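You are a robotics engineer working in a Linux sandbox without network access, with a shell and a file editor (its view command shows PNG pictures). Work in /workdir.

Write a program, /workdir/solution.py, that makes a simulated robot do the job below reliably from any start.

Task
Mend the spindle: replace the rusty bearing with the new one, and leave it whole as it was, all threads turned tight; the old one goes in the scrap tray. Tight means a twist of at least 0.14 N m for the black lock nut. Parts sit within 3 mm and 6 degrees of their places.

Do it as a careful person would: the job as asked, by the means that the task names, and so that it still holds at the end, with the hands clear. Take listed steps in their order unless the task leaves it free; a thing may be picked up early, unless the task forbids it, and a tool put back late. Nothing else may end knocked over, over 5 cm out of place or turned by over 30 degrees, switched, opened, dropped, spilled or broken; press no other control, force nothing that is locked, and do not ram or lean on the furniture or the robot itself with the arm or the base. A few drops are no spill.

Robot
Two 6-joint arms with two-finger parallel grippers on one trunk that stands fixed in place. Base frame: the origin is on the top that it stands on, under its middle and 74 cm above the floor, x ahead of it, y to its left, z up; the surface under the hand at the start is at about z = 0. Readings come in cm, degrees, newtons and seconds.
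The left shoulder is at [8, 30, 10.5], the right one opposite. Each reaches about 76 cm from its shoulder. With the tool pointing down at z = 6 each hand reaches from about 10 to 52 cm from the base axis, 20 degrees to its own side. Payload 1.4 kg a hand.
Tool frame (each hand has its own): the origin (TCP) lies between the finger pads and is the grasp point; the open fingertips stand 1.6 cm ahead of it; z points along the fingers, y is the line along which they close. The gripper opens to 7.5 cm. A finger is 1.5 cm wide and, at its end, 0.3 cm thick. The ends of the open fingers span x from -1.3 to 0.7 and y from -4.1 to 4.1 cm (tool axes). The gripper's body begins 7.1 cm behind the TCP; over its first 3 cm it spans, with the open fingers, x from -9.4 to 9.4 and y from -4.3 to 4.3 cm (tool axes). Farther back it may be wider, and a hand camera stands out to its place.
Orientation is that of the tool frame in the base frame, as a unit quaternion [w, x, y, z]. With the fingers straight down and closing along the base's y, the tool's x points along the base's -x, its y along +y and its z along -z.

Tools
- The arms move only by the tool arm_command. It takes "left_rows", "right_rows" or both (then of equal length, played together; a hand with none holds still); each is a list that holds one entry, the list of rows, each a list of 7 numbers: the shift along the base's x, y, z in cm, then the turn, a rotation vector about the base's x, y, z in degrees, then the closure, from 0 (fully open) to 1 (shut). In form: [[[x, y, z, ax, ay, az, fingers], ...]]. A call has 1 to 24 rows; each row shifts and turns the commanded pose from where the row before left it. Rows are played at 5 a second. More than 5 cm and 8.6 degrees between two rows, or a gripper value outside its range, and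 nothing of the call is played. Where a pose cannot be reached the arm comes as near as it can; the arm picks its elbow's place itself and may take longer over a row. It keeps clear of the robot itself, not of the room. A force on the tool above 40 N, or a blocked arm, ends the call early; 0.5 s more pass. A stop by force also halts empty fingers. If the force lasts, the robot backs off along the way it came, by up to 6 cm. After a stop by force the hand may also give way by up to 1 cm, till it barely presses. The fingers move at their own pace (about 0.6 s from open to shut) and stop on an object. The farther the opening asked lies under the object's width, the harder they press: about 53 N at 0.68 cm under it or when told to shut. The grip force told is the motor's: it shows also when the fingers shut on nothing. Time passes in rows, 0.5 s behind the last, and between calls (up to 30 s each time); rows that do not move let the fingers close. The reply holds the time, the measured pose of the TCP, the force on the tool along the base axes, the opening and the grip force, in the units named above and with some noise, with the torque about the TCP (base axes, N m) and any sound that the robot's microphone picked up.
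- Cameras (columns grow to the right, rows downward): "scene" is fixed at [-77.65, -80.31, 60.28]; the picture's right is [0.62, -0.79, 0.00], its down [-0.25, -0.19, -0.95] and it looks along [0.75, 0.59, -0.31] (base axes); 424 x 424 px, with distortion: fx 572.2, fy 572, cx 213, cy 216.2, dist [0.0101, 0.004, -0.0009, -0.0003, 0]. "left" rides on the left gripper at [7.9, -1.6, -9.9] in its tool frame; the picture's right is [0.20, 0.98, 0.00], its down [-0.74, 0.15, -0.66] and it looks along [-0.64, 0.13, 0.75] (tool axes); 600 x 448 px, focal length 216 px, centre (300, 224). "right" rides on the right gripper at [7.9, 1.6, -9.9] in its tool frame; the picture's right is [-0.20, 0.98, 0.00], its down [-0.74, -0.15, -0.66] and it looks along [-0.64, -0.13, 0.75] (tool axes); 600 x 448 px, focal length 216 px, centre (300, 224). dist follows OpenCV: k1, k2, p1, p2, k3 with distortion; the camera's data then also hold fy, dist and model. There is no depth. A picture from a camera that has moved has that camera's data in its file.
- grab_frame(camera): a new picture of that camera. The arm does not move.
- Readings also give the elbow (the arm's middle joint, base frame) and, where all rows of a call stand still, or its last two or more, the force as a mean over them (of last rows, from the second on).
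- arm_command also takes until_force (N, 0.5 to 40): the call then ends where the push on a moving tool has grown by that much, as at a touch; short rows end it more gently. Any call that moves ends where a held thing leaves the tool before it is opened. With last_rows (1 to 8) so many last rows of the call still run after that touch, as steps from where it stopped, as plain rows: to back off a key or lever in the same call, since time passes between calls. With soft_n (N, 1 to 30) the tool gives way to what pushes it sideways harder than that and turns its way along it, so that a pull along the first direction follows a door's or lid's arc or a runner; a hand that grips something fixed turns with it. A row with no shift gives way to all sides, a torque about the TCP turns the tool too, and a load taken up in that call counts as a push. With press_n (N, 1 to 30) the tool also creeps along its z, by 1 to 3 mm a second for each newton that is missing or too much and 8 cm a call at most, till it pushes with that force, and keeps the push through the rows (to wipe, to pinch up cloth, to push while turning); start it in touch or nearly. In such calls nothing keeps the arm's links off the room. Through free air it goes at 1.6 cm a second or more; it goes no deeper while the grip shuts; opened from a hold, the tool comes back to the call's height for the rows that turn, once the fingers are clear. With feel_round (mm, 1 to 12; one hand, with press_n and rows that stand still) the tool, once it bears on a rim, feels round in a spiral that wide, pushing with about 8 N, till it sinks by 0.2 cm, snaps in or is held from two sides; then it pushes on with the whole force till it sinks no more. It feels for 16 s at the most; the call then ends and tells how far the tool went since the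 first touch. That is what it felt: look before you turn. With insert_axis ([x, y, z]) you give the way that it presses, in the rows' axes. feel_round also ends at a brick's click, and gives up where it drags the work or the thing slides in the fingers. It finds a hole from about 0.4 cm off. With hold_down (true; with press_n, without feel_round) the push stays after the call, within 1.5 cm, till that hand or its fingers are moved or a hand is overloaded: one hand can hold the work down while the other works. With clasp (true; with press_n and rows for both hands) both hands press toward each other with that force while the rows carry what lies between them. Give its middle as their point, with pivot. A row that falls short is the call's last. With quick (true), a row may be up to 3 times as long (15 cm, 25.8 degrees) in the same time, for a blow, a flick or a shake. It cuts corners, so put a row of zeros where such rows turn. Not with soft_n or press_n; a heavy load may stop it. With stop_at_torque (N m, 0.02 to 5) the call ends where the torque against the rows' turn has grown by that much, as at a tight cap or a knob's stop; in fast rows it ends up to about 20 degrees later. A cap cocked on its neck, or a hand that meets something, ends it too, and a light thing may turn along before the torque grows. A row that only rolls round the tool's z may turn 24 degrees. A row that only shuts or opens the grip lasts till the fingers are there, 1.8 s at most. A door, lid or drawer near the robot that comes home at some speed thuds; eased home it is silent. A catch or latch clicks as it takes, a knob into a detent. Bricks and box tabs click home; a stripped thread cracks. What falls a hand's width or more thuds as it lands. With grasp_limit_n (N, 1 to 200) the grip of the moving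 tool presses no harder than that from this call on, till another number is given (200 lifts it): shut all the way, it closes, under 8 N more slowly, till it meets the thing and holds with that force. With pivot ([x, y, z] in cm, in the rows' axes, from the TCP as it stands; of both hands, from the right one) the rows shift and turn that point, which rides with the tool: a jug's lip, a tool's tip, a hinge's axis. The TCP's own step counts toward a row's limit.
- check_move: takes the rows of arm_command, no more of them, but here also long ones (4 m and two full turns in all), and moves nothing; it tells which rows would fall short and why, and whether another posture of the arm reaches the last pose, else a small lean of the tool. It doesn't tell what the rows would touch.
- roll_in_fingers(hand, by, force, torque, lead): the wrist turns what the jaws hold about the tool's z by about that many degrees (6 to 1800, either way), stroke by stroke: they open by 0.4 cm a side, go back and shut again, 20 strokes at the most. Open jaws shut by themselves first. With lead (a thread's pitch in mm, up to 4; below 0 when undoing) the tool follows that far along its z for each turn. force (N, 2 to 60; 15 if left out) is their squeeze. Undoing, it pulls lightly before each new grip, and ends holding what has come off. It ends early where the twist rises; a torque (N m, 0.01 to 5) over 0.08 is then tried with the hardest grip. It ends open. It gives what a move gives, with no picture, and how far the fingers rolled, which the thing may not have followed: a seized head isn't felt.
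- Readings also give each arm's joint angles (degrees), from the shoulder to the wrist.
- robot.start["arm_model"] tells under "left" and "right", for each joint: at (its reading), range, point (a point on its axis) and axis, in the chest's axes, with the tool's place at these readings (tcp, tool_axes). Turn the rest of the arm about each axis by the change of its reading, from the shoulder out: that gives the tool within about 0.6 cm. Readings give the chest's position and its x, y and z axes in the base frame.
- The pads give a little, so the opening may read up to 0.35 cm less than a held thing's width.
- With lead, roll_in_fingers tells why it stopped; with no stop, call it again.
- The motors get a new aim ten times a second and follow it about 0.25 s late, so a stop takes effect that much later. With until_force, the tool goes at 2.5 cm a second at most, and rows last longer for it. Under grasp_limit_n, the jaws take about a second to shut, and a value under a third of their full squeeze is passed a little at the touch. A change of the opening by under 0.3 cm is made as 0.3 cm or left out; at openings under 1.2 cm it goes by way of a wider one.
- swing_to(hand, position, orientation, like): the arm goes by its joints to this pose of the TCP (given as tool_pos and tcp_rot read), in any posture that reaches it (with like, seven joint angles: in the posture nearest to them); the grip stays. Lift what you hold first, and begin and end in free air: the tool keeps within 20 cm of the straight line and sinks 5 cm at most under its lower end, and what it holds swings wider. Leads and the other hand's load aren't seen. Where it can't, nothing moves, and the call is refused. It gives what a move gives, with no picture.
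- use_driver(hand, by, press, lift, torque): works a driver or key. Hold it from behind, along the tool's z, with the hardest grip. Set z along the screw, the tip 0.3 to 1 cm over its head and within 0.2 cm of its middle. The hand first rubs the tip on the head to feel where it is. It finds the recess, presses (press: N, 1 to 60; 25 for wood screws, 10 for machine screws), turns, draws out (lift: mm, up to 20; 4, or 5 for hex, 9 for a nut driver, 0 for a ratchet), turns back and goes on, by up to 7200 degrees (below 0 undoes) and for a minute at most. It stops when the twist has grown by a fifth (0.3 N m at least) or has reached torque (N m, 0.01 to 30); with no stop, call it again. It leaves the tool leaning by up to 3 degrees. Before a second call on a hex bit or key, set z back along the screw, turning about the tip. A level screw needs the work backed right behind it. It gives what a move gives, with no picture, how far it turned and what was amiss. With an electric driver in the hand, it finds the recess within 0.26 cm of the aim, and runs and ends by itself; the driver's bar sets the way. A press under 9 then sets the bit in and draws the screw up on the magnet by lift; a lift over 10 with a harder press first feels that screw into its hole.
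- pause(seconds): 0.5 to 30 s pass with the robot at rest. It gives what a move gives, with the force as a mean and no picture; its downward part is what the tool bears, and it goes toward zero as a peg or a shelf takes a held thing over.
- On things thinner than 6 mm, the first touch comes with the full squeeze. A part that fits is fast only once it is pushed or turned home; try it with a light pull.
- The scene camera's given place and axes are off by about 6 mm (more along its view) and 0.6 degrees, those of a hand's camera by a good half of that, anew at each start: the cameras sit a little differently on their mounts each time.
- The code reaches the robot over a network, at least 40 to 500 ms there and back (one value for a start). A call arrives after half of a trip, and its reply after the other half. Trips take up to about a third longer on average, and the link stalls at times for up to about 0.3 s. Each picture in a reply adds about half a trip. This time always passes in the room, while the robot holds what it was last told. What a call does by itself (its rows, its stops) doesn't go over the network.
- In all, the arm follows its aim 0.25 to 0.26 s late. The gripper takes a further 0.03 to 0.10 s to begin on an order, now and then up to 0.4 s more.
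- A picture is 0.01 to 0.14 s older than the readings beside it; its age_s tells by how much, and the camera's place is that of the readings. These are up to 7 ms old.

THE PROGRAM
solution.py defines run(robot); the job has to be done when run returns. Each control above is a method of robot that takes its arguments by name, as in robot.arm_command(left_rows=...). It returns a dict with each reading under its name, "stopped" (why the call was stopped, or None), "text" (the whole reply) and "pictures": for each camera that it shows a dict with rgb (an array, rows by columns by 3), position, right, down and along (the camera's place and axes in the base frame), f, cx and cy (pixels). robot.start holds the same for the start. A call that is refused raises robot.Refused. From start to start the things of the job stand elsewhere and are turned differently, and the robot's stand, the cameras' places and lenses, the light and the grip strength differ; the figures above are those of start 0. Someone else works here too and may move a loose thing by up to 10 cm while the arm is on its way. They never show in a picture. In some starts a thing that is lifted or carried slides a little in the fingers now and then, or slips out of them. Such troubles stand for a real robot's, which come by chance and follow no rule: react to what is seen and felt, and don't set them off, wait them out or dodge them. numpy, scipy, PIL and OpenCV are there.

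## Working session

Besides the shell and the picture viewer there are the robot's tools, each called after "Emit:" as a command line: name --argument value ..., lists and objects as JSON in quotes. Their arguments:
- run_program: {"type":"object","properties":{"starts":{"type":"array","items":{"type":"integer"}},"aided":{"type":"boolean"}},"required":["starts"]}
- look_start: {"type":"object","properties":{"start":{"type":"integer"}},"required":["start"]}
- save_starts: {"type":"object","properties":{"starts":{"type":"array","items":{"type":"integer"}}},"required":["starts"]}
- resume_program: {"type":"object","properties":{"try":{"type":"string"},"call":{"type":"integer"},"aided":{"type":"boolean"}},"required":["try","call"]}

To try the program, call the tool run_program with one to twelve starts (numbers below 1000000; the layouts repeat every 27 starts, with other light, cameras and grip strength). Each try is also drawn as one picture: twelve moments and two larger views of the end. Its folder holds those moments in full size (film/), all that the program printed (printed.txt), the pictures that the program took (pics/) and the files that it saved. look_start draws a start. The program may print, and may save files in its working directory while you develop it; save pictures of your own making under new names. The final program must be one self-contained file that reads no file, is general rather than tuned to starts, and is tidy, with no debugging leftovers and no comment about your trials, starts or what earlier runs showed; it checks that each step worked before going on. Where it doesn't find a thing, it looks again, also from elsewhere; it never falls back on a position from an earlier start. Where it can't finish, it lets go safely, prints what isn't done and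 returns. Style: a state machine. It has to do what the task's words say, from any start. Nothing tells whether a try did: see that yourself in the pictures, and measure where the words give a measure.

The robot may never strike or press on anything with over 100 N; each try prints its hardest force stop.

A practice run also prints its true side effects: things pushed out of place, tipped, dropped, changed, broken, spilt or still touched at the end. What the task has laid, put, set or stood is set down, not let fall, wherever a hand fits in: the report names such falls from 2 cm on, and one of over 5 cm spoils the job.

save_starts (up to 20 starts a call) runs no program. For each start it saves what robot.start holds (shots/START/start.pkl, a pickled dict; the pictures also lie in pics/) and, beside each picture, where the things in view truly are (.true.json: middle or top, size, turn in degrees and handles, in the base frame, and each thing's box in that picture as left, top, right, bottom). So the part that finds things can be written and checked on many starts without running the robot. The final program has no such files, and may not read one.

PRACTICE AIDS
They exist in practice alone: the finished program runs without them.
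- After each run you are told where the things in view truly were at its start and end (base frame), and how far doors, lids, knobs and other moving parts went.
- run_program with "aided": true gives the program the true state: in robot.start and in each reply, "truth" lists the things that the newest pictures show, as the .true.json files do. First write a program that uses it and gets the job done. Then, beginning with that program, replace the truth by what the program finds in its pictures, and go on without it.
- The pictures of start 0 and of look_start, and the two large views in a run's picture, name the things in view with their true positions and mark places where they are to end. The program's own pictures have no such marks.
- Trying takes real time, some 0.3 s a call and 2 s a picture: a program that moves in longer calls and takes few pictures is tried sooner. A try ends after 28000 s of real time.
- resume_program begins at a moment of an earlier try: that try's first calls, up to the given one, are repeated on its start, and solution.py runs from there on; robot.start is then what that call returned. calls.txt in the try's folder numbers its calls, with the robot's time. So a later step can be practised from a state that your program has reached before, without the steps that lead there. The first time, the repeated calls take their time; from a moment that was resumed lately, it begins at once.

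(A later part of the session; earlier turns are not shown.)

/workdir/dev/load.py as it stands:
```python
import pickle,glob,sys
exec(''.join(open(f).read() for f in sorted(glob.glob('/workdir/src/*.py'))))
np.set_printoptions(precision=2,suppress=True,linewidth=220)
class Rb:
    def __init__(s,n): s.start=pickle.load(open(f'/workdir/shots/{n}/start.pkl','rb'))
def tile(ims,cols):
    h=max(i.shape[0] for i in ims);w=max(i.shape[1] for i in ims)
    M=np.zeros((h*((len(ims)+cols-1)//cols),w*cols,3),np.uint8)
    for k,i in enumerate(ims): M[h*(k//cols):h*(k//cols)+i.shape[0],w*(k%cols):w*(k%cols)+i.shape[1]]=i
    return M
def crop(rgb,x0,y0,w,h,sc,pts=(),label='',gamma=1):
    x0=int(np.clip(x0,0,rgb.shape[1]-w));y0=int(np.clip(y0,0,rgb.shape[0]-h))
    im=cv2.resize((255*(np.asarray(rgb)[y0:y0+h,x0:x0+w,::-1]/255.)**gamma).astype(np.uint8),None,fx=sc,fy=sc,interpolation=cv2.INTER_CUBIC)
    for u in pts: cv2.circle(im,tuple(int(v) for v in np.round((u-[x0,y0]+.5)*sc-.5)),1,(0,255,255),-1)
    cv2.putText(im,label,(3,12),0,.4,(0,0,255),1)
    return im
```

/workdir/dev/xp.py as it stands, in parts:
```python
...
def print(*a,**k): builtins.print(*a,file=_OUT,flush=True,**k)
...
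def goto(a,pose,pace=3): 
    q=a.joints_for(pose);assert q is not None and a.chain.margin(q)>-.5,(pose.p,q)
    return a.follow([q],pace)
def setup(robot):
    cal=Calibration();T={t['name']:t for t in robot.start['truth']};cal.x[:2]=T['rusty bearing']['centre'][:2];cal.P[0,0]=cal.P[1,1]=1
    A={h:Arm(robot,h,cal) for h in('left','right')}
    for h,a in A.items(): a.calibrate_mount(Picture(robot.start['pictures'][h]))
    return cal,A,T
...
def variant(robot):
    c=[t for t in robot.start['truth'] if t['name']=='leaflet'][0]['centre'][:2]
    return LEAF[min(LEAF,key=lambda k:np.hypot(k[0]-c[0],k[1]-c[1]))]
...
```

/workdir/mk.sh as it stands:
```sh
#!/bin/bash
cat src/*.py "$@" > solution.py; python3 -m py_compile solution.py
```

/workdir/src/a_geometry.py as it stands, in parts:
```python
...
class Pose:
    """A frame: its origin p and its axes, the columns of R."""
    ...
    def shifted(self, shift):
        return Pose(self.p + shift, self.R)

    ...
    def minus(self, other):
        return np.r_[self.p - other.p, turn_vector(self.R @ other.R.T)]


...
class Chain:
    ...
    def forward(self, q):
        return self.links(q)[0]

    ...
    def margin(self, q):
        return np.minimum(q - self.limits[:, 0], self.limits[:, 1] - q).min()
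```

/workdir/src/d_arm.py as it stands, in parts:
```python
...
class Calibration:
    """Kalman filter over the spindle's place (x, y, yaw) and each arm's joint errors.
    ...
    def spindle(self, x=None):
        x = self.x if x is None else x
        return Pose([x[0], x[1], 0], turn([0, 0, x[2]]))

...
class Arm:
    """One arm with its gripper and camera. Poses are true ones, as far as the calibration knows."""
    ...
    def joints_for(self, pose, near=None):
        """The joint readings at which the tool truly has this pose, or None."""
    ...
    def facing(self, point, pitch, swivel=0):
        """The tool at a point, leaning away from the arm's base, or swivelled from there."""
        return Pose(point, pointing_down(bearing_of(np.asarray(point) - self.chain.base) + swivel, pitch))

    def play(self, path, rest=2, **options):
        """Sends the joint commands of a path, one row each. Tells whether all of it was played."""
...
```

```bash
cd /workdir; grep -v "  fit" runs/012_start0/log.txt | sed 's/q6.*F \[/F [/; s/  */ /g' | cut -c1-150 | awk '/CHECKPOINT stripped/{g=1} g' | grep -vE "TRUTH (high|low|lifted|picked)" | head -150
```

```text
CHECKPOINT stripped 203
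 part new bearing [25.2 20.92 0.18] moved [0.64 0.29] 0.34 116 [0.08 0.03 0.13]
 part new bearing [25.34 20.59 0.15] moved [ 0.14 -0.33] 0.32 115 [0.09 0.04 0.1 ]
touch t 403.5 p [-0.22 0.31 3.87] lag [0. 0. 0.] F [-0.5 -1.1 1.6] Tz -0.01 w 6.53 0.1 ["left hand out of reach, approached as far as the arm can: row
grip t 405.1 p [-0.16 0.29 3.86] lag [-0.06 0.02 0.01] F [-0.8 -1.1 2.5] Tz 0.04 w 4.13 0.1 
 TRUTH hover new bearing [24.2, 21.0, 0.7] 67.0 0
 held [ 0.01 0.02 -0. 0.25 0.25] 0.23 87 [0.14 0.04 0.08 0.95 0.73]
settle 0.0387897941694091
 TRUTH close new bearing [24.2, 21.0, 0.7] 67.0 0
 held [-0.04 -0.03 0.06 0.12 -0.3 ] 0.30 87 [0.12 0.04 0.07 1.06 0.63]
settle 0.027660180052308272
insert t 420.4 p [-0.03 -0.05 8.99] lag [0. 0. 0.] F [-1. 0.1 -0.3] Tz 0.04 w 4.13 0.1 stopped in row 2 (left hand): the force on the tool changed by 
 TRUTH insert new bearing [24.2, 21.0, 0.7] 67.0 0
insert t 427.4 p [0.02 0.01 8.85] lag [0. 0. 0.] F [ 1.8 -3.6 1.3] Tz 0.0 w 4.13 0.0 stopped in row 3 (left hand): the force on the tool changed by as
 TRUTH insert new bearing [24.2, 21.0, 0.7] 67.0 0
insert t 438.1 p [-0. 0.02 0.24] lag [-0.22 -0.05 -1.07] F [ 0. -0.2 3.5] Tz 0.01 w 4.13 0.0 
 TRUTH insert new bearing [24.2, 21.0, 0.7] 67.0 0
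 TRUTH let new bearing [24.2, 21.0, 0.7] 67.0 0
 part spacer sleeve [35.73 24.17 0.11] moved [0.32 0.07] 0.27 91 [0.15 0.03 0.21]
 part spacer sleeve [35.98 24.03 0.24] moved [ 0.25 -0.15] 0.25 91 [0.17 0.03 0.15]
touch t 458.6 p [ 0.07 -0.03 -0.22] lag [-0.23 0.03 -0.2 ] F [-2.1 0.5 8.8] Tz 0.04 w 4.82 0.0 
grip t 460.2 p [ 0.16 0.19 -0.23] lag [-0.33 -0.18 -0.19] F [-1. -0.9 8.7] Tz -0.06 w 2.83 25.4 
 TRUTH hover steel spacer sleeve [13.8, -3.9, 16.8] -90.0 2
 held [-0.02 -0.01 -0.07 -0.22 0.1 ] 0.14 70 [0.17 0.05 0.08 1.36 0.94]
settle 0.44039830869154245
 TRUTH close steel spacer sleeve [13.6, -3.8, 16.6] -90.0 2
 held [-0.07 0.02 -0.12 0.34 0.03] 0.14 69 [0.16 0.04 0.08 1.27 0.93]
settle 0.41739818106929855
insert t 480.6 p [0.05 0.08 7.31] lag [0. 0. 0.] F [-0.4 1. -1.5] Tz -0.02 w 2.83 26.1 stopped in row 2 (left hand): the force on the tool changed by 
 TRUTH insert steel spacer sleeve [13.8, -4.0, 16.5] -90.0 8
insert t 490.9 p [ 0.11 -0.91 0.11] lag [-0.29 0.88 -0.95] F [ 0. -1.1 1.9] Tz 0.07 w 2.82 25.9 
 TRUTH insert steel spacer sleeve [14.0, -5.0, 9.4] -90.0 2
 TRUTH let steel spacer sleeve [14.0, -5.0, 7.9] -91.0 0
 part red bearing [33.36 16.98 0.03] moved [ 0.32 -0.02] 0.42 108 [0.09 0.04 0.13]
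 part red bearing [33.54 16.83 0.04] moved [ 0.18 -0.15] 0.31 108 [0.11 0.05 0.11]
touch t 510.6 p [-0.04 0. -0.15] lag [-0.12 0.05 -0.47] F [-1.4 0.7 2.7] Tz -0.02 w 6.02 0.1 
grip t 512.2 p [ 0.01 0.03 -0.12] lag [-0.17 0.03 -0.5 ] F [ 0.6 -0.2 4.2] Tz 0.01 w 3.98 26.3 
 TRUTH hover red bearing [35.5, 15.7, 0.6] -38.0 0
 held [ 0. -0.01 0.12 -0.27 -0.13] 0.30 81 [0.14 0.05 0.08 1.18 0.73]
settle 0.04249285665943872
 TRUTH close red bearing [35.5, 15.7, 0.6] -38.0 0
 held [ 0.01 -0.04 -0.08 0.29 0.2 ] 0.28 79 [0.14 0.04 0.08 1.15 0.77]
settle 0.07891051752775358
insert t 528.1 p [0.02 0.03 6.03] lag [0. 0. 0.] F [-1.2 2.6 -2.1] Tz 0.03 w 3.67 0.1 stopped in row 3 (left hand): the force on the tool changed by a
 TRUTH insert red bearing [35.5, 15.7, 0.6] -38.0 0
insert t 535.0 p [-0.05 -0.09 4.74] lag [0. 0. 0.] F [ 0.4 -1.1 -0.7] Tz -0.02 w 3.67 0.1 stopped in row 4 (left hand): the force on the tool changed 
 TRUTH insert red bearing [35.5, 15.7, 0.6] -38.0 0
insert t 544.1 p [-0.01 -0.04 -0.14] lag [-0.05 0. -0.7 ] F [-1.1 -0.4 1.8] Tz 0.06 w 3.67 0.0 
 TRUTH insert red bearing [35.5, 15.7, 0.6] -38.0 0
 TRUTH let red bearing [35.5, 15.7, 0.6] -38.0 0
 part flinger ring [29.02 10.5 -0.29] moved [ 0.04 -0.21] 0.79 117 [0.04 0.03 0.06]
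 part flinger ring [28.95 10.44 -0.25] moved [-0.07 -0.06] 0.76 117 [0.04 0.03 0.04]
touch t 563.0 p [ 0.15 -0.11 -0.1 ] lag [-0.13 0.4 -0.81] F [-3.1 0.5 9.3] Tz 0.1 w 6.74 0.1 
grip t 564.6 p [ 0.31 -0.07 -0.14] lag [-0.28 0.36 -0.77] F [-4.3 2.6 9.2] Tz 0.08 w 4.75 20.4 
 TRUTH hover black flinger ring [14.1, -4.5, 16.9] -91.0 2
 held [-0.16 0.04 -0.17 -0.31 1.18] 0.60 101 [0.08 0.02 0.05 0.52 0.48]
settle 0.06560278296195687
 TRUTH close black flinger ring [13.9, -4.8, 16.8] -91.0 2
 held [-0.11 0.05 -0.21 -0.38 0.42] 0.60 101 [0.08 0.02 0.05 0.56 0.48]
settle 0.27834507144809606
insert t 583.5 p [ 0.06 -0.1 4.78] lag [0. 0. 0.] F [-0.1 0. -0.2] Tz 0.02 w 4.75 19.8 stopped in row 2 (left hand): the force on the tool changed by 
 TRUTH insert black flinger ring [13.9, -5.0, 16.5] -91.0 1
insert t 586.8 p [-0.01 0.14 4.82] lag [0. 0. 0.] F [ 0.8 -2.6 1.3] Tz 0.02 w 4.75 20.3 stopped in row 3 (left hand): the force on the tool changed by
 TRUTH insert black flinger ring [13.9, -4.7, 16.5] -91.0 1
insert t 595.5 p [ 0.06 -0.11 -0.04] lag [ 0.02 0.11 -0.18] F [ 0. -3.4 1.3] Tz 0.03 w 4.75 20.4 
 TRUTH insert black flinger ring [14.0, -5.0, 11.6] -91.0 0
 TRUTH let black flinger ring [14.0, -5.0, 9.1] -91.0 0
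 part toothed pulley [24.77 43.31 -0.29] moved [-0.12 0.19] 0.83 115 [0.04 0.04 0.07]
 part toothed pulley [24.8 43.27 -0.25] moved [ 0.03 -0.04] 0.70 115 [0.04 0.04 0.05]
touch t 615.1 p [-0.02 -0.02 -0.02] lag [-0.11 -0.07 -0.82] F [-3.1 -1.2 9.5] Tz 0.01 w 6.34 0.0 
grip t 616.7 p [-0.03 0.42 -0.09] lag [-0.1 -0.5 -0.76] F [-2.4 -0.9 5.8] Tz 0.01 w 4.42 26.8 
 TRUTH hover toothed pulley [14.1, -4.7, 17.6] -91.0 2
 held [ 0.06 0.02 -0.13 -0.52 0.76] 0.62 98 [0.07 0.02 0.04 0.61 0.49]
settle 0.5188776555131938
 TRUTH close toothed pulley [14.0, -4.8, 16.6] -92.0 2
 held [ 0.09 0.03 -0.15 -0.55 0.92] 0.69 98 [0.07 0.02 0.04 0.58 0.46]
settle 0.05520166464621311
insert t 639.7 p [-0.01 0.05 4.04] lag [0. 0. 0.] F [ 1.3 -3.4 1.6] Tz -0.01 w 4.42 26.8 stopped in row 2 (left hand): the force on the tool changed b
 TRUTH insert toothed pulley [14.0, -4.8, 16.9] -91.0 2
insert t 646.3 p [0.05 0.07 3.49] lag [0. 0. 0.] F [ 0.6 -0.2 -0.9] Tz 0.01 w 4.42 26.7 stopped in row 3 (left hand): the force on the tool changed by
 TRUTH insert toothed pulley [13.9, -4.8, 16.3] -91.0 1
insert t 654.4 p [-0. -0.13 -0.17] lag [-0.03 0.11 -0.06] F [ 0.2 -5. 1.4] Tz 0.02 w 4.42 26.7 
 TRUTH insert toothed pulley [14.0, -5.0, 12.7] -91.0 1
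 TRUTH let toothed pulley [14.0, -5.0, 10.3] -91.0 0
 part thrust collar [27.92 36.68 -0.27] moved [-0.18 0.3 ] 0.82 92 [0.07 0.04 0.11]
 part thrust collar [27.95 36.67 -0.26] moved [ 0.03 -0. ] 0.76 92 [0.08 0.04 0.08]
touch t 676.1 p [ 0.02 0.12 -0.08] lag [-0.17 -0.16 -0.78] F [ 1.5 -0.2 6.8] Tz 0.05 w 5.0 0.0 
grip t 677.6 p [ 0.14 0.23 -0.09] lag [-0.3 -0.26 -0.76] F [ 1.2 -0.4 5.1] Tz -0.02 w 3.01 25.1 
 TRUTH hover brass thrust collar [13.9, -4.6, 17.4] -92.0 1
 held [-0.04 0.03 -0.19 -0.12 0.19] 0.71 73 [0.11 0.03 0.07 0.95 0.7 ]
settle 0.42515665877083364
 TRUTH close brass thrust collar [13.9, -4.4, 16.7] -92.0 2
 held [-0.04 0.03 -0.18 -0.24 0.61] 0.70 73 [0.11 0.03 0.07 0.92 0.71]
settle 0.2355022576630853
insert t 699.1 p [-0.08 -0.2 2.31] lag [0. 0. 0.] F [ 0.8 -0.6 -0.7] Tz -0.04 w 3.01 25.5 stopped in row 3 (left hand): the force on the tool changed 
 TRUTH insert brass thrust collar [13.9, -5.0, 16.4] -92.0 2
insert t 707.0 p [ 0.05 -0.13 -0.32] lag [0. 0.13 0.09] F [ 1. -4.5 1.8] Tz 0.05 w 3.01 25.0 
 TRUTH insert brass thrust collar [14.0, -5.0, 13.8] -91.0 2
 TRUTH let brass thrust collar [14.0, -5.0, 11.5] -91.0 0
 part lock nut [29.22 29.01 0.26] moved [0.24 0.06] 0.25 99 [0.11 0.03 0.16]
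 part lock nut [29.55 29.02 0.13] moved [0.33 0.01] 0.19 99 [0.15 0.03 0.15]
touch t 727.3 p [-0.26 0.02 -0.05] lag [ 0.11 0.12 -0.43] F [2.8 0.4 0.2] Tz -0.03 w 5.51 0.0 
grip t 729.4 p [-0.24 0.03 -0.05] lag [ 0.09 0.11 -0.43] F [ 3.5 -1.3 1.1] Tz 0.0 w 3.67 31.2 
 TRUTH hover black lock nut [13.9, -4.3, 17.6] 165.0 1
 held [ 0.04 -0.05 0.03 -0.33 -0.15] 0.18 88 [0.13 0.04 0.07 1.21 0.93]
settle 0.15705922946182313
 TRUTH close black lock nut [14.0, -4.4, 16.7] 165.0 2
 held [ 0.05 -0.01 0.1 0.18 0.49] 0.22 85 [0.14 0.04 0.07 1.25 0.79]
settle 0.10742915321658301
insert t 749.8 p [-0.11 0.03 0.69] lag [0. 0. 0.] F [-0.8 1.5 -1. ] Tz 0.0 w 3.67 31.7 stopped in row 2 (left hand): the force on the tool changed by 
 TRUTH insert black lock nut [13.8, -4.4, 16.6] 165.0 2
insert t 754.1 p [ 0.03 -0.24 0.63] lag [0. 0. 0.] F [ 0.1 1.7 -3. ] Tz 0.03 w 3.67 31.3 stopped in row 3 (left hand): the force on the tool changed b
 TRUTH insert black lock nut [13.9, -4.8, 16.5] 165.0 3
insert t 760.0 p [-0.01 0.06 0.62] lag [ 0.14 -0.04 -0.84] F [-0.4 1. 3.4] Tz 0.06 w 3.67 31.6 
 TRUTH insert black lock nut [13.9, -4.4, 16.5] 166.0 3
insert t 767.3 p [-0.07 0.07 0.66] lag [ 0.04 -0.09 -0.88] F [ 0.4 -1.9 6.8] Tz 0.02 w 3.67 31.5 
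 TRUTH insert black lock nut [13.9, -4.4, 16.5] 166.0 3
 TRUTH let black lock nut [14.0, -5.0, 16.1] 163.0 0
CHECKPOINT built 485
 TRUTH at black lock nut [14.0, -5.0, 16.1] 163.0 0
turned t 803.9 p [-0.14 -0.04 16.26] lag [ 0.19 0.04 -0.11] F [0.8 1.6 3.4] Tz 0.1 w 3.61 24.8 
 TRUTH screw0 black lock nut [14.0, -5.0, 16.0] -52.0 0
turned t 817.2 p [-0.01 -0.2 16.22] lag [ 0.05 0.2 -0.15] F [1.5 0.9 3.4] Tz 0.09 w 3.61 21.7 
 TRUTH screw1 black lock nut [14.0, -5.0, 15.9] 97.0 0
turned t 830.1 p [-0.05 -0.17 16.17] lag [-0.16 -0.29 0.1 ] F [2.5 1.8 1.6] Tz 0.06 w 3.66 29.6 
 TRUTH screw2 black lock nut [14.0, -5.0, 15.8] -120.0 0
turned t 843.0 p [-0.07 -0.15 16.1 ] lag [-0.13 -0.31 0.09] F [2.6 3.3 2. ] Tz 0.09 w 3.7 31.1 
 TRUTH screw3 black lock nut [14.0, -5.0, 15.7] 23.0 0
turned t 856.3 p [-0.08 -0.19 16.05] lag [-0.12 -0.27 0.06] F [3.2 5.6 3.2] Tz 0.14 w 3.68 30.7 
 TRUTH screw4 black lock nut [14.0, -5.0, 15.6] 167.0 0
turned t 870.0 p [-0.01 -0.21 15.93] lag [-0.19 -0.25 0.1 ] F [1.8 3.1 2.6] Tz 0.09 w 3.61 21.4 
 TRUTH screw5 black lock nut [14.0, -5.0, 15.5] -52.0 0
turned t 883.3 p [ 0.06 -0.3 15.82] lag [-0.26 -0.16 0.13] F [3.6 5.2 3.9] Tz 0.06 w 3.6 22.3 
 TRUTH screw6 black lock nut [14.0, -5.0, 15.4] 97.0 0
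turned t 897.5 p [-0. -0.24 15.77] lag [-0.2 -0.21 0.11] F [2.8 1.8 1.8] Tz 0.08 w 3.61 22.4 
 TRUTH screw7 black lock nut [14.0, -5.0, 15.4] -114.0 0
turned t 910.8 p [-0.07 -0.18 15.58] lag [-0.14 -0.28 0.21] F [1.1 0.3 0.8] Tz 0.04 w 3.67 29.9 
 TRUTH screw8 black lock nut [14.0, -5.0, 15.3] 30.0 0
turned t 924.1 p [-0.01 -0.21 15.61] lag [-0.2 -0.25 0.11] F [2.4 3.5 3. ] Tz 0.24 w 3.7 30.8 
 TRUTH screw9 black lock nut [14.0, -5.0, 15.2] 171.0 0
turned t 931.8 p [-0.05 -0.15 15.6 ] lag [0. 0. 0.] F [1.1 2.3 3. ] Tz -0.1 w 3.62 25.3 stopped in row 3 (right hand): the torque grew by the amount a
 TRUTH screw10 black lock nut [14.0, -5.0, 15.2] 163.0 0
tight t 940.7 p [-0.06 0.09 15.79] lag [ 0.31 -0.04 0.04] F [-0.7 -3.4 0.2] Tz 0.34 w 3.67 53.7 
tight t 941.8 p [-0.03 0.15 15.79] lag [ 0.35 0.18 -0. ] F [-0.5 2.4 0.7] Tz 0.47 w 3.66 53.1 
tight t 943.0 p [-0.03 0.01 15.82] lag [ 0.23 -0.1 0.02] F [-0.5 -1.7 0. ] Tz 0.39 w 3.64 53.4 
tight t 944.2 p [-0.07 -0.06 15.79] lag [0.01 0.06 0.02] F [-1.4 -3.7 -0.2] Tz 0.11 w 3.6 52.8 
tight t 945.4 p [-0.04 0.05 15.77] lag [ 0.13 0.45 -0.05] F [-1.5 -4.8 -0.3] Tz 0.17 w 3.58 53.0 
tight t 946.6 p [-0.03 0.02 15.79] lag [-0.04 -0.03 0.04] F [-1. -0.9 -0.7] Tz 0.52 w 3.56 52.8 
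 TRUTH tight black lock nut [14.0, -5.0, 15.2] 162.0 0
```

```bash
cd /workdir; grep -n -i "force" runs/012_start0/calls.txt | head; cat > dev/lg.py <<'EOF'
exec(open('/workdir/dev/load.py').read())
def logs(d): return pickle.load(open(f'/workdir/runs/{d}/log.pkl','rb'))
EOF
python3 - <<'EOF'
exec(open('dev/lg.py').read())
L=logs('012_start0')
ims=[crop(e['pic']['rgb'][::-1,::-1],150,110,300,230,1.45,label=e['tag']) for e in L if e['tag'].split(':')[0] in('low','close')]
cv2.imwrite('/tmp/m.png',tile(ims,4))
EOF
```

```text
(no output)
```

View /tmp/m.png

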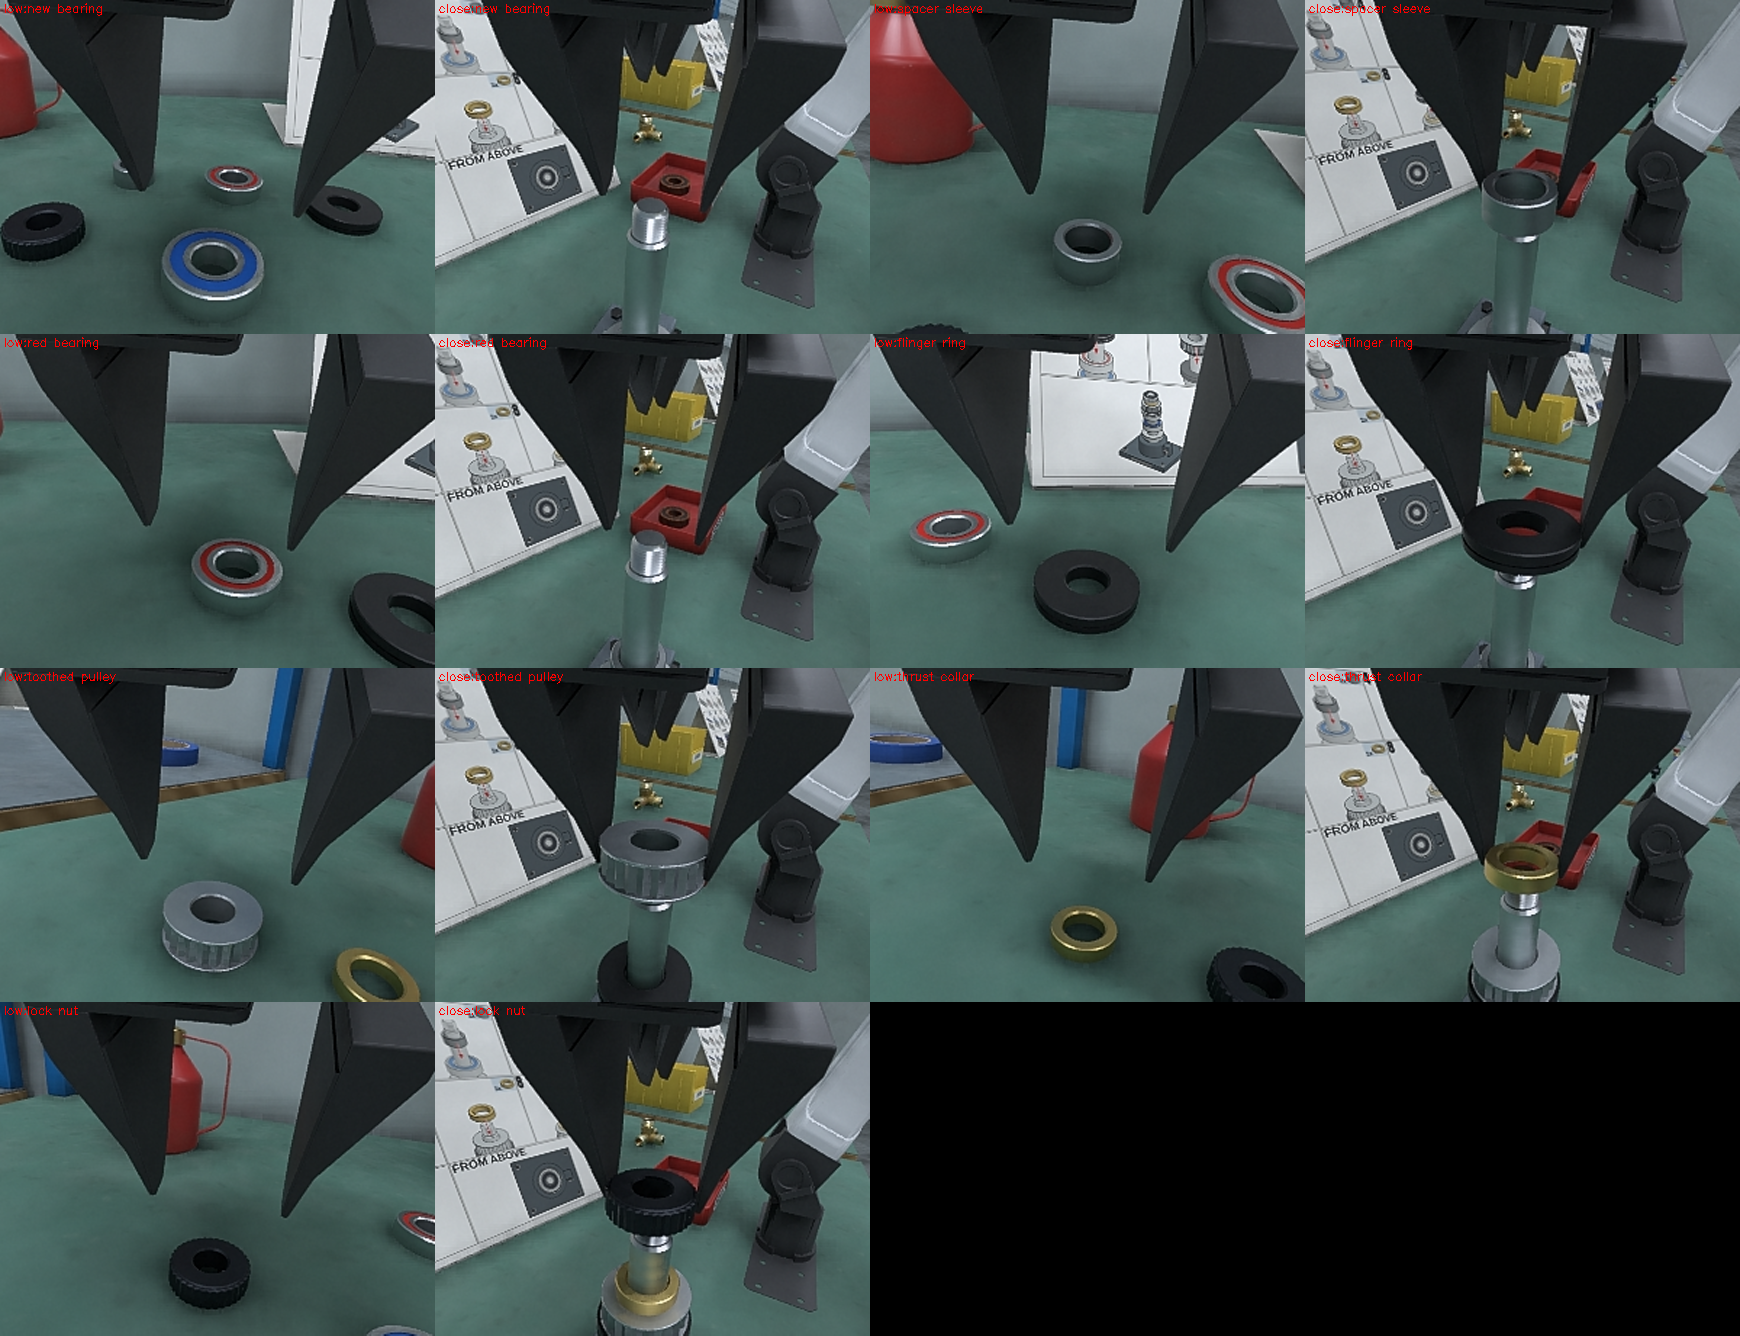

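```bash
cd /workdir; python3 - <<'EOF'
exec(open('dev/lg.py').read())
L=logs('012_start0')
ims=[]
for e in L:
    k=e['tag']
    if k.split(':')[0]=='low':
        c={'new bearing':(297,288),'spacer sleeve':(300,283),'red bearing':(313,274),'flinger ring':(299,288),'toothed pulley':(297,288),'thrust collar':(298,292),'lock nut':(295,297)}[k[4:]]
        ims.append(crop(e['pic']['rgb'][::-1,::-1],c[0]-44,c[1]-36,88,72,5,label=k,gamma=.75))
    if k=='close:new bearing': ims.append(crop(e['pic']['rgb'][::-1,::-1],297-31,240,63,51,7,label=k,gamma=.75))
cv2.imwrite('/tmp/m.png',tile(ims,4))
EOF
grep -n "stopped" runs/012_start0/log.txt | grep -v "changed by" | cut -c1-220
```

```text
312:turned t 931.8 p [-0.05 -0.15 15.6 ] lag [0. 0. 0.] q6 -94.0 l6 0.00 F [1.1 2.3 3. ] Tz -0.1 w 3.62 25.3 stopped in row 3 (right hand): the torque grew by the amount asked; the commande 
```

View /tmp/m.png

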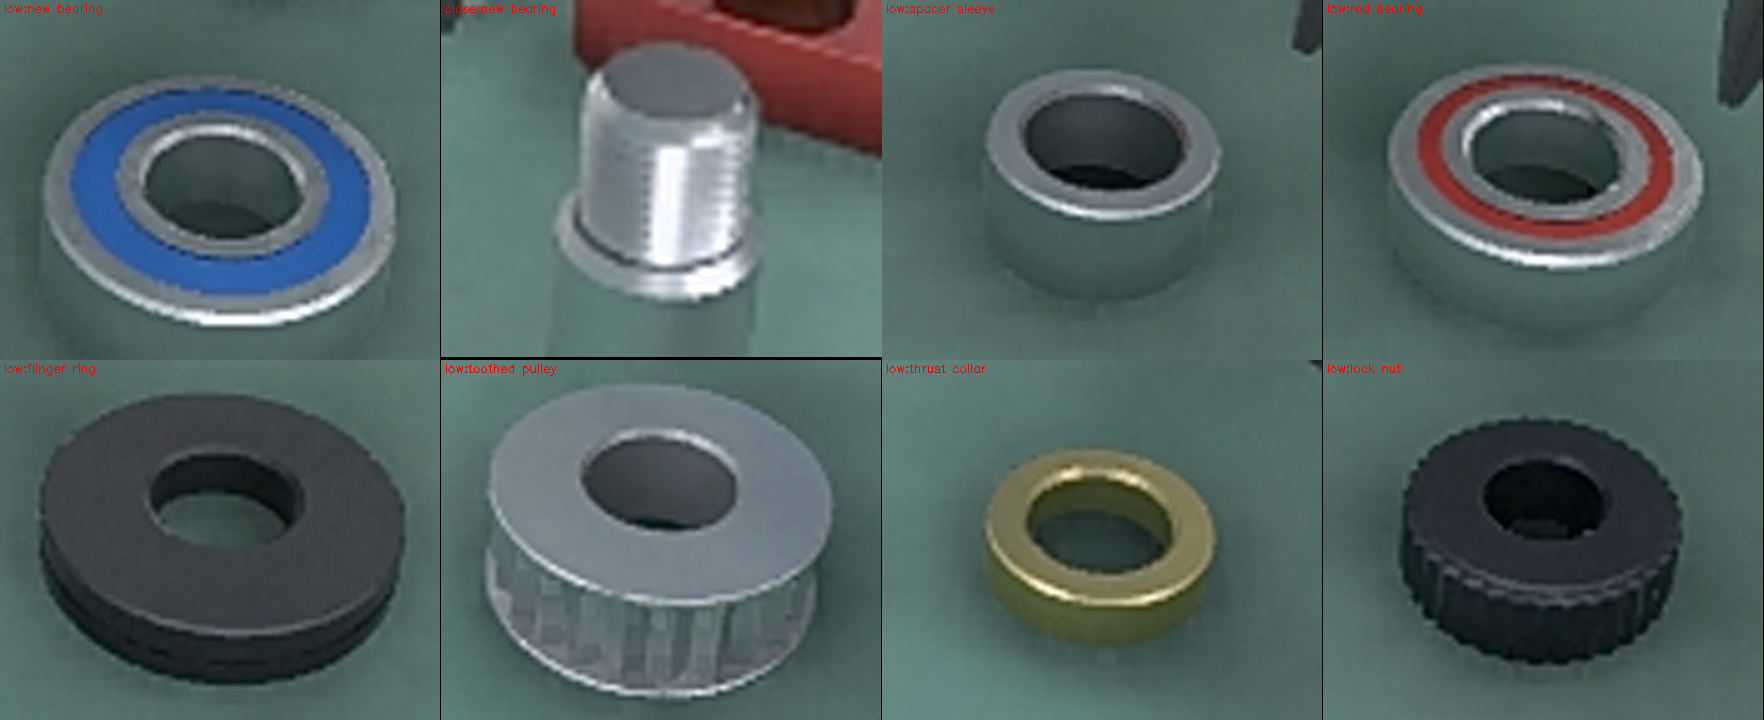

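```bash
cd /workdir; grep -h -o "\[\".*out of reach.*" runs/012_start*/log.txt | cut -c1-330; python3 - <<'EOF'
exec(open('dev/lg.py').read())
r=Rb(0);a=Arm(r,'left',Calibration());print(a.chain.limits.T)
def grip_pose(a,xy,bottom,pitch=25,swivel=0):
    R=a.facing([xy[0],xy[1],0],pitch,swivel).R
    return Pose(np.r_[xy[:2]-(R@[.1,0,1.45])[:2],bottom-(R@[.54,0,1.61])[2]],R)
for pit in (0,10,15,20,25,30):
    print('pitch',pit)
    for rr in (13,15,17,19,21,23,25,28,35,42):
        s='  r %d'%rr
        for z in (0,5,17):
            q=a.joints_for(grip_pose(a,np.array([6+rr,30.]),z,pit))
            s+='  '+(str(np.round(q[1:4]).astype(int))+' %.0f'%a.chain.margin(q) if q is not None else 'None')
        print(s)
EOF
```

```text
["right hand out of reach, approached as far as the arm can: row 1 (row 1: the arm would meet the robot's body; short by 0.8 cm and 0.0 degrees)"]
["left hand out of reach, approached as far as the arm can: row 1 (row 1: the arm would meet the robot's body; short by 0.4 cm and 0.0 degrees)"]
["right hand out of reach, approached as far as the arm can: row 1 (row 1: the arm would meet the robot's body; short by 0.7 cm and 0.0 degrees)"]
["right hand out of reach, approached as far as the arm can: row 1 (row 1: the arm would meet the robot's body; short by 0.7 cm and 0.0 degrees)"]
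[[-148.  -88.    2.  -88.    2. -118.]
 [ 173.  118.  175.   88.  178.  118.]]
pitch 0
  r 13  [-17 144  53] 31  [-21 135  66] 22  [-19 106  93] -5
  r 15  [-12 141  51] 34  [-16 132  64] 24  [-15 104  91] -3
  r 17  [ -7 137  50] 38  [-11 128  63] 25  [-11 100  90] -2
  r 19  [ -2 133  50] 38  [ -6 124  62] 26  [-7 97 90] -2
  r 21  [  2 128  50] 38  [ -2 120  62] 26  [-2 93 89] -1
  r 23  [  6 124  50] 38  [  2 116  62] 26  [ 2 89 89] -1
  r 25  [ 10 119  51] 37  [  7 111  62] 26  [ 6 84 90] -2
  r 28  [ 16 111  52] 36  [ 13 104  63] 25  [13 76 91] -3
  r 35  [31 91 59] 29  [28 83 69] 19  [33 48 99] -11
  r 42  [47 63 70] 18  [47 52 81] 7  None
pitch 10
  r 13  [-30 150  49] 25  [-32 140  62] 26  [-28 110  88] 0
  r 15  [-24 147  47] 28  [-27 137  60] 28  [-24 108  86] 2
  r 17  [-19 144  44] 31  [-22 135  57] 31  [-20 106  84] 4
  r 19  [-13 141  43] 34  [-17 131  56] 32  [-16 103  83] 5
  r 21  [ -9 137  42] 38  [-12 128  54] 34  [-12 100  82] 6
  r 23  [ -4 133  41] 42  [ -8 124  54] 34  [-7 96 81] 7
  r 25  [  0 129  41] 46  [ -3 120  53] 35  [-3 93 81] 7
  r 28  [  7 122  41] 47  [  3 114  53] 35  [ 3 86 81] 7
  r 35  [ 21 104  45] 43  [18 96 56] 32  [20 66 84] 4
  r 42  [36 81 53] 35  [34 72 63] 25  [ 49  17 104] -16
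pitch 15
  r 13  [-37 153  48] 22  [-39 143  61] 27  [-33 112  85] 3
  r 15  [-31 151  45] 24  [-33 140  58] 30  [-29 111  83] 5
  r 17  [-25 148  42] 27  [-28 138  55] 33  [-25 109  81] 7
  r 19  [-19 145  39] 30  [-23 135  53] 35  [-20 106  79] 9
  r 21  [-14 141  38] 34  [-18 132  51] 37  [-16 103  78] 10
  r 23  [ -9 137  37] 38  [-13 129  49] 39  [-12 100  77] 11
  r 25  [ -4 133  36] 42  [ -8 125  48] 40  [-8 97 76] 12
  r 28  [  2 127  36] 48  [ -2 119  48] 40  [-2 91 75] 13
  r 35  [ 17 110  38] 50  [ 13 102  49] 39  [14 73 77] 11
  r 42  [31 89 45] 43  [29 81 55] 33  [34 44 87] 1
pitch 20
  r 13  [-44 156  48] 19  [-45 145  60] 28  [-37 115  83] 5
  r 15  [-37 154  43] 21  [-39 143  56] 32  [-33 113  80] 8
  r 17  [-31 152  39] 23  [-34 141  52] 34  [-29 112  78] 10
  r 19  [-25 149  36] 26  [-28 139  50] 36  [-25 110  76] 12
  r 21  [-19 146  34] 29  [-23 136  47] 39  [-21 107  74] 14
  r 23  [-14 142  32] 33  [-18 133  45] 42  [-17 105  72] 16
  r 25  [ -9 138  31] 37  [-13 130  44] 44  [-13 102  71] 17
  r 28  [ -2 132  30] 43  [ -7 124  43] 45  [-6 96 70] 18
  r 35  [ 12 116  32] 56  [  9 108  43] 45  [ 9 81 70] 18
  r 42  [26 97 37] 51  [24 89 47] 41  [27 57 76] 12
pitch 25
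  r 13  [-52 159  48] 16  [-52 148  59] 27  [-42 117  80] 8
  r 15  [-45 157  42] 18  [-46 146  54] 29  [-38 116  77] 11
  r 17  [-38 155  37] 20  [-40 145  50] 30  [-34 115  75] 13
  r 19  [-31 153  33] 22  [-34 143  47] 32  [-30 113  72] 16
  r 21  [-25 150  30] 25  [-29 140  44] 35  [-26 111  70] 18
  r 23  [-20 147  28] 28  [-23 137  41] 38  [-22 109  68] 20
  r 25  [-14 143  26] 32  [-18 134  39] 41  [-18 106  67] 21
  r 28  [ -7 138  24] 37  [-11 129  37] 46  [-11 101  65] 23
  r 35  [  8 122  25] 53  [  4 114  36] 52  [ 4 88 64] 24
  r 42  [ 22 104  29] 59  [19 96 39] 49  [20 67 67] 21
pitch 30
  r 13  [-61 162  49] 13  [-58 150  58] 25  [-47 119  78] 10
  r 15  [-53 161  42] 14  [-52 149  53] 26  [-43 119  74] 14
  r 17  [-45 159  36] 16  [-46 148  48] 27  [-39 118  71] 17
  r 19  [-38 157  31] 18  [-40 146  44] 29  [-35 117  69] 19
  r 21  [-31 154  27] 21  [-34 144  40] 31  [-31 115  66] 22
  r 23  [-25 151  23] 24  [-29 142  37] 33  [-27 113  64] 24
  r 25  [-19 148  21] 27  [-24 139  35] 36  [-23 111  62] 26
  r 28  [-11 143  19] 32  [-16 134  32] 41  [-16 107  60] 28
  r 35  [  4 128  17] 47  [  0 120  30] 55  [-1 94 57] 31
  r 42  [ 19 111  21] 64  [ 15 104  32] 56  [14 77 59] 29
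```

```bash
cd /workdir; cat > dev/e8.py <<'EOF'
def grip_pose(a,xy,bottom,pitch=25,swivel=0):
    R=a.facing([xy[0],xy[1],0],pitch,swivel).R
    return Pose(np.r_[xy[:2]-(R@[.1,0,1.45])[:2],bottom-(R@[.54,0,1.61])[2]],R)
def experiment(robot):
    v=variant(robot);cal,A,T=setup(robot);a=A['left'];S=cal.spindle().p
    for b in A.values():
        b.closure=0.;goto(b,b.facing([24,np.sign(b.chain.base[1])*29,19],15))
    if v==0:
        first=True
        for pit in (0,12,25):
          for sw in (0,30,-30,60,-60,90,-90):
            s=''
            for r in (11,13,15,17,19,21,23,25):
                g=grip_pose(a,np.array([6.+r*.707,30-r*.707]),0,pit,sw);q=a.joints_for(g)
                c=a.chain.forward(a.command);up=g.shifted([0,0,12])
                rep=robot.check_move(left_rows=[[[*map(float,up.minus(c)),0.],[0,0,-12.,0,0,0,0.]]])
                if first or (pit==25 and sw==0 and r==19): print({k:v for k,v in rep.items() if k!='pictures'});first=False
                s+=' %d:%s%s'%(r,'X' if 'short' in rep['text'] and 'meet' in rep['text'] else 'S' if 'short by' in rep['text'] else '.','' if q is not None and a.chain.margin(q)>2 else '!')
            print(pit,sw,s)
        return
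    rng=np.random.default_rng(v);rec=[]
    goto(a,grip_pose(a,S,19.5));q0=a.command.copy()
    for k in range(70):
        if k%10==0: a.play([q0+rng.normal(0,1,6)]);rec.append((k,'jump',a.command.copy(),a.q.copy(),a.force));way=rng.choice([-1,1],6)
        if k%10==6: way=-way
        step=way*(.15 if k<30 else .3)
        a.play([a.command+step],rest=1 if k%20<10 else 0);rec.append((k,'step',a.command.copy(),a.q.copy(),a.force))
    for r in rec: print(r[0],r[1],'cmd',r[2]-q0,'q',r[3]-q0,'lag',r[2]-r[3])
EOF
./mk.sh dev/xp.py dev/e8.py
```

```text
(no output)
```

Emit:
run_program --starts '[0,4,18]' --aided true

```text
start 0: the program ran to its end; ended at 49 s after 170 calls; force stops 0; side effects: none; picture: runs/013_start0/film.png
truly, at the start (base frame, cm): new bearing middle [24.2, 21.0, 0.7], turned 67.0 degrees; steel spacer sleeve middle [14.0, -5.0, 9.3], turned -90.0 degrees; red bearing middle [14.0, -5.0, 10.6], turned -90.0 degrees; black flinger ring middle [14.0, -5.0, 11.7], turned -90.0 degrees; toothed pulley middle [14.0, -5.0, 12.9], turned -90.0 degrees; brass thrust collar middle [14.0, -5.0, 14.1], turned -90.0 degrees; black lock nut middle [14.0, -5.0, 15.2], turned -90.0 degrees; rusty bearing middle [14.0, -5.0, 7.9], turned -90.0 degrees; scrap top [21.0, -35.0, 0.4], turned -90.0 degrees; oil can middle [47.0, 40.0, 9.3], turned -90.0 degrees; scrap tray middle [21.0, -35.0, 1.5], turned -90.0 degrees; leaflet middle [44.6, -13.8, 13.3], turned -106.0 degrees; yellow-marked valve body middle [34.5, -53.0, 2.5], turned -90.0 degrees
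truly, at the end (base frame, cm): new bearing middle [24.2, 21.0, 0.7], turned 67.0 degrees; steel spacer sleeve middle [14.0, -5.0, 9.3], turned -90.0 degrees; red bearing middle [14.0, -5.0, 10.6], turned -90.0 degrees; black flinger ring middle [14.0, -5.0, 11.7], turned -90.0 degrees; toothed pulley middle [14.0, -5.0, 12.9], turned -90.0 degrees; brass thrust collar middle [14.0, -5.0, 14.1], turned -90.0 degrees; black lock nut middle [14.0, -5.0, 15.2], turned -90.0 degrees; rusty bearing middle [14.0, -5.0, 7.9], turned -90.0 degrees; scrap top [21.0, -35.0, 0.4], turned -90.0 degrees; scrap tray middle [21.0, -35.0, 1.5], turned -90.0 degrees; leaflet middle [44.6, -13.8, 13.3], turned -106.0 degrees; oil can middle [47.0, 40.0, 9.3], turned -90.0 degrees; yellow-marked valve body middle [34.5, -53.0, 2.5], turned -90.0 degrees

start 4: the program ran to its end; ended at 85 s after 80 calls; force stops 0; side effects: none; picture: runs/013_start4/film.png
truly, at the start (base frame, cm): new bearing middle [23.3, 3.6, 0.7], turned -91.0 degrees; steel spacer sleeve middle [14.0, -10.0, 9.3], turned -90.0 degrees; red bearing middle [14.0, -10.0, 10.6], turned -90.0 degrees; black flinger ring middle [14.0, -10.0, 11.7], turned -90.0 degrees; toothed pulley middle [14.0, -10.0, 12.9], turned -90.0 degrees; brass thrust collar middle [14.0, -10.0, 14.1], turned -90.0 degrees; black lock nut middle [14.0, -10.0, 15.2], turned -90.0 degrees; rusty bearing middle [14.0, -10.0, 7.9], turned -90.0 degrees; scrap top [21.0, -40.0, 0.4], turned -90.0 degrees; oil can middle [47.0, 35.0, 9.3], turned -90.0 degrees; scrap tray middle [21.0, -40.0, 1.5], turned -90.0 degrees; leaflet middle [42.8, -10.8, 13.3], turned -81.0 degrees; yellow-marked valve body middle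 [34.5, -58.0, 2.5], turned -90.0 degrees
truly, at the end (base frame, cm): new bearing middle [23.3, 3.6, 0.7], turned -91.0 degrees; steel spacer sleeve middle [14.0, -10.0, 9.3], turned -90.0 degrees; red bearing middle [14.0, -10.0, 10.6], turned -90.0 degrees; black flinger ring middle [14.0, -10.0, 11.7], turned -90.0 degrees; toothed pulley middle [14.0, -10.0, 12.9], turned -90.0 degrees; brass thrust collar middle [14.0, -10.0, 14.1], turned -90.0 degrees; black lock nut middle [14.0, -10.0, 15.2], turned -90.0 degrees; rusty bearing middle [14.0, -10.0, 7.9], turned -90.0 degrees; scrap top [21.0, -40.0, 0.4], turned -90.0 degrees; scrap tray middle [21.0, -40.0, 1.5], turned -90.0 degrees; leaflet middle [42.8, -10.8, 13.3], turned -81.0 degrees; yellow-marked valve body middle [34.5, -58.0, 2.5], turned -90.0 degrees

start 18: the program ran to its end; ended at 114 s after 80 calls; force stops 0; side effects: none; picture: runs/013_start18/film.png
truly, at the start (base frame, cm): new bearing middle [16.1, 15.1, 0.7], turned -17.0 degrees; steel spacer sleeve middle [14.0, -5.0, 9.3], turned -90.0 degrees; red bearing middle [14.0, -5.0, 10.6], turned -90.0 degrees; black flinger ring middle [14.0, -5.0, 11.7], turned -90.0 degrees; toothed pulley middle [14.0, -5.0, 12.9], turned -90.0 degrees; brass thrust collar middle [14.0, -5.0, 14.1], turned -90.0 degrees; black lock nut middle [14.0, -5.0, 15.2], turned -90.0 degrees; rusty bearing middle [14.0, -5.0, 7.9], turned -90.0 degrees; scrap top [21.0, -35.0, 0.4], turned -90.0 degrees; oil can middle [47.0, 40.0, 9.3], turned -90.0 degrees; scrap tray middle [21.0, -35.0, 1.5], turned -90.0 degrees; leaflet middle [46.2, -9.5, 13.3], turned -82.0 degrees; yellow-marked valve body middle [34.5,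 -53.0, 2.5], turned -90.0 degrees
truly, at the end (base frame, cm): new bearing middle [16.1, 15.1, 0.7], turned -17.0 degrees; steel spacer sleeve middle [14.0, -5.0, 9.3], turned -90.0 degrees; red bearing middle [14.0, -5.0, 10.6], turned -90.0 degrees; black flinger ring middle [14.0, -5.0, 11.7], turned -90.0 degrees; toothed pulley middle [14.0, -5.0, 12.9], turned -90.0 degrees; brass thrust collar middle [14.0, -5.0, 14.1], turned -90.0 degrees; black lock nut middle [14.0, -5.0, 15.2], turned -90.0 degrees; rusty bearing middle [14.0, -5.0, 7.9], turned -90.0 degrees; scrap top [21.0, -35.0, 0.4], turned -90.0 degrees; scrap tray middle [21.0, -35.0, 1.5], turned -90.0 degrees; leaflet middle [46.2, -9.5, 13.3], turned -82.0 degrees; yellow-marked valve body middle [34.5, -53.0, 2.5], turned -90.0 degrees
```

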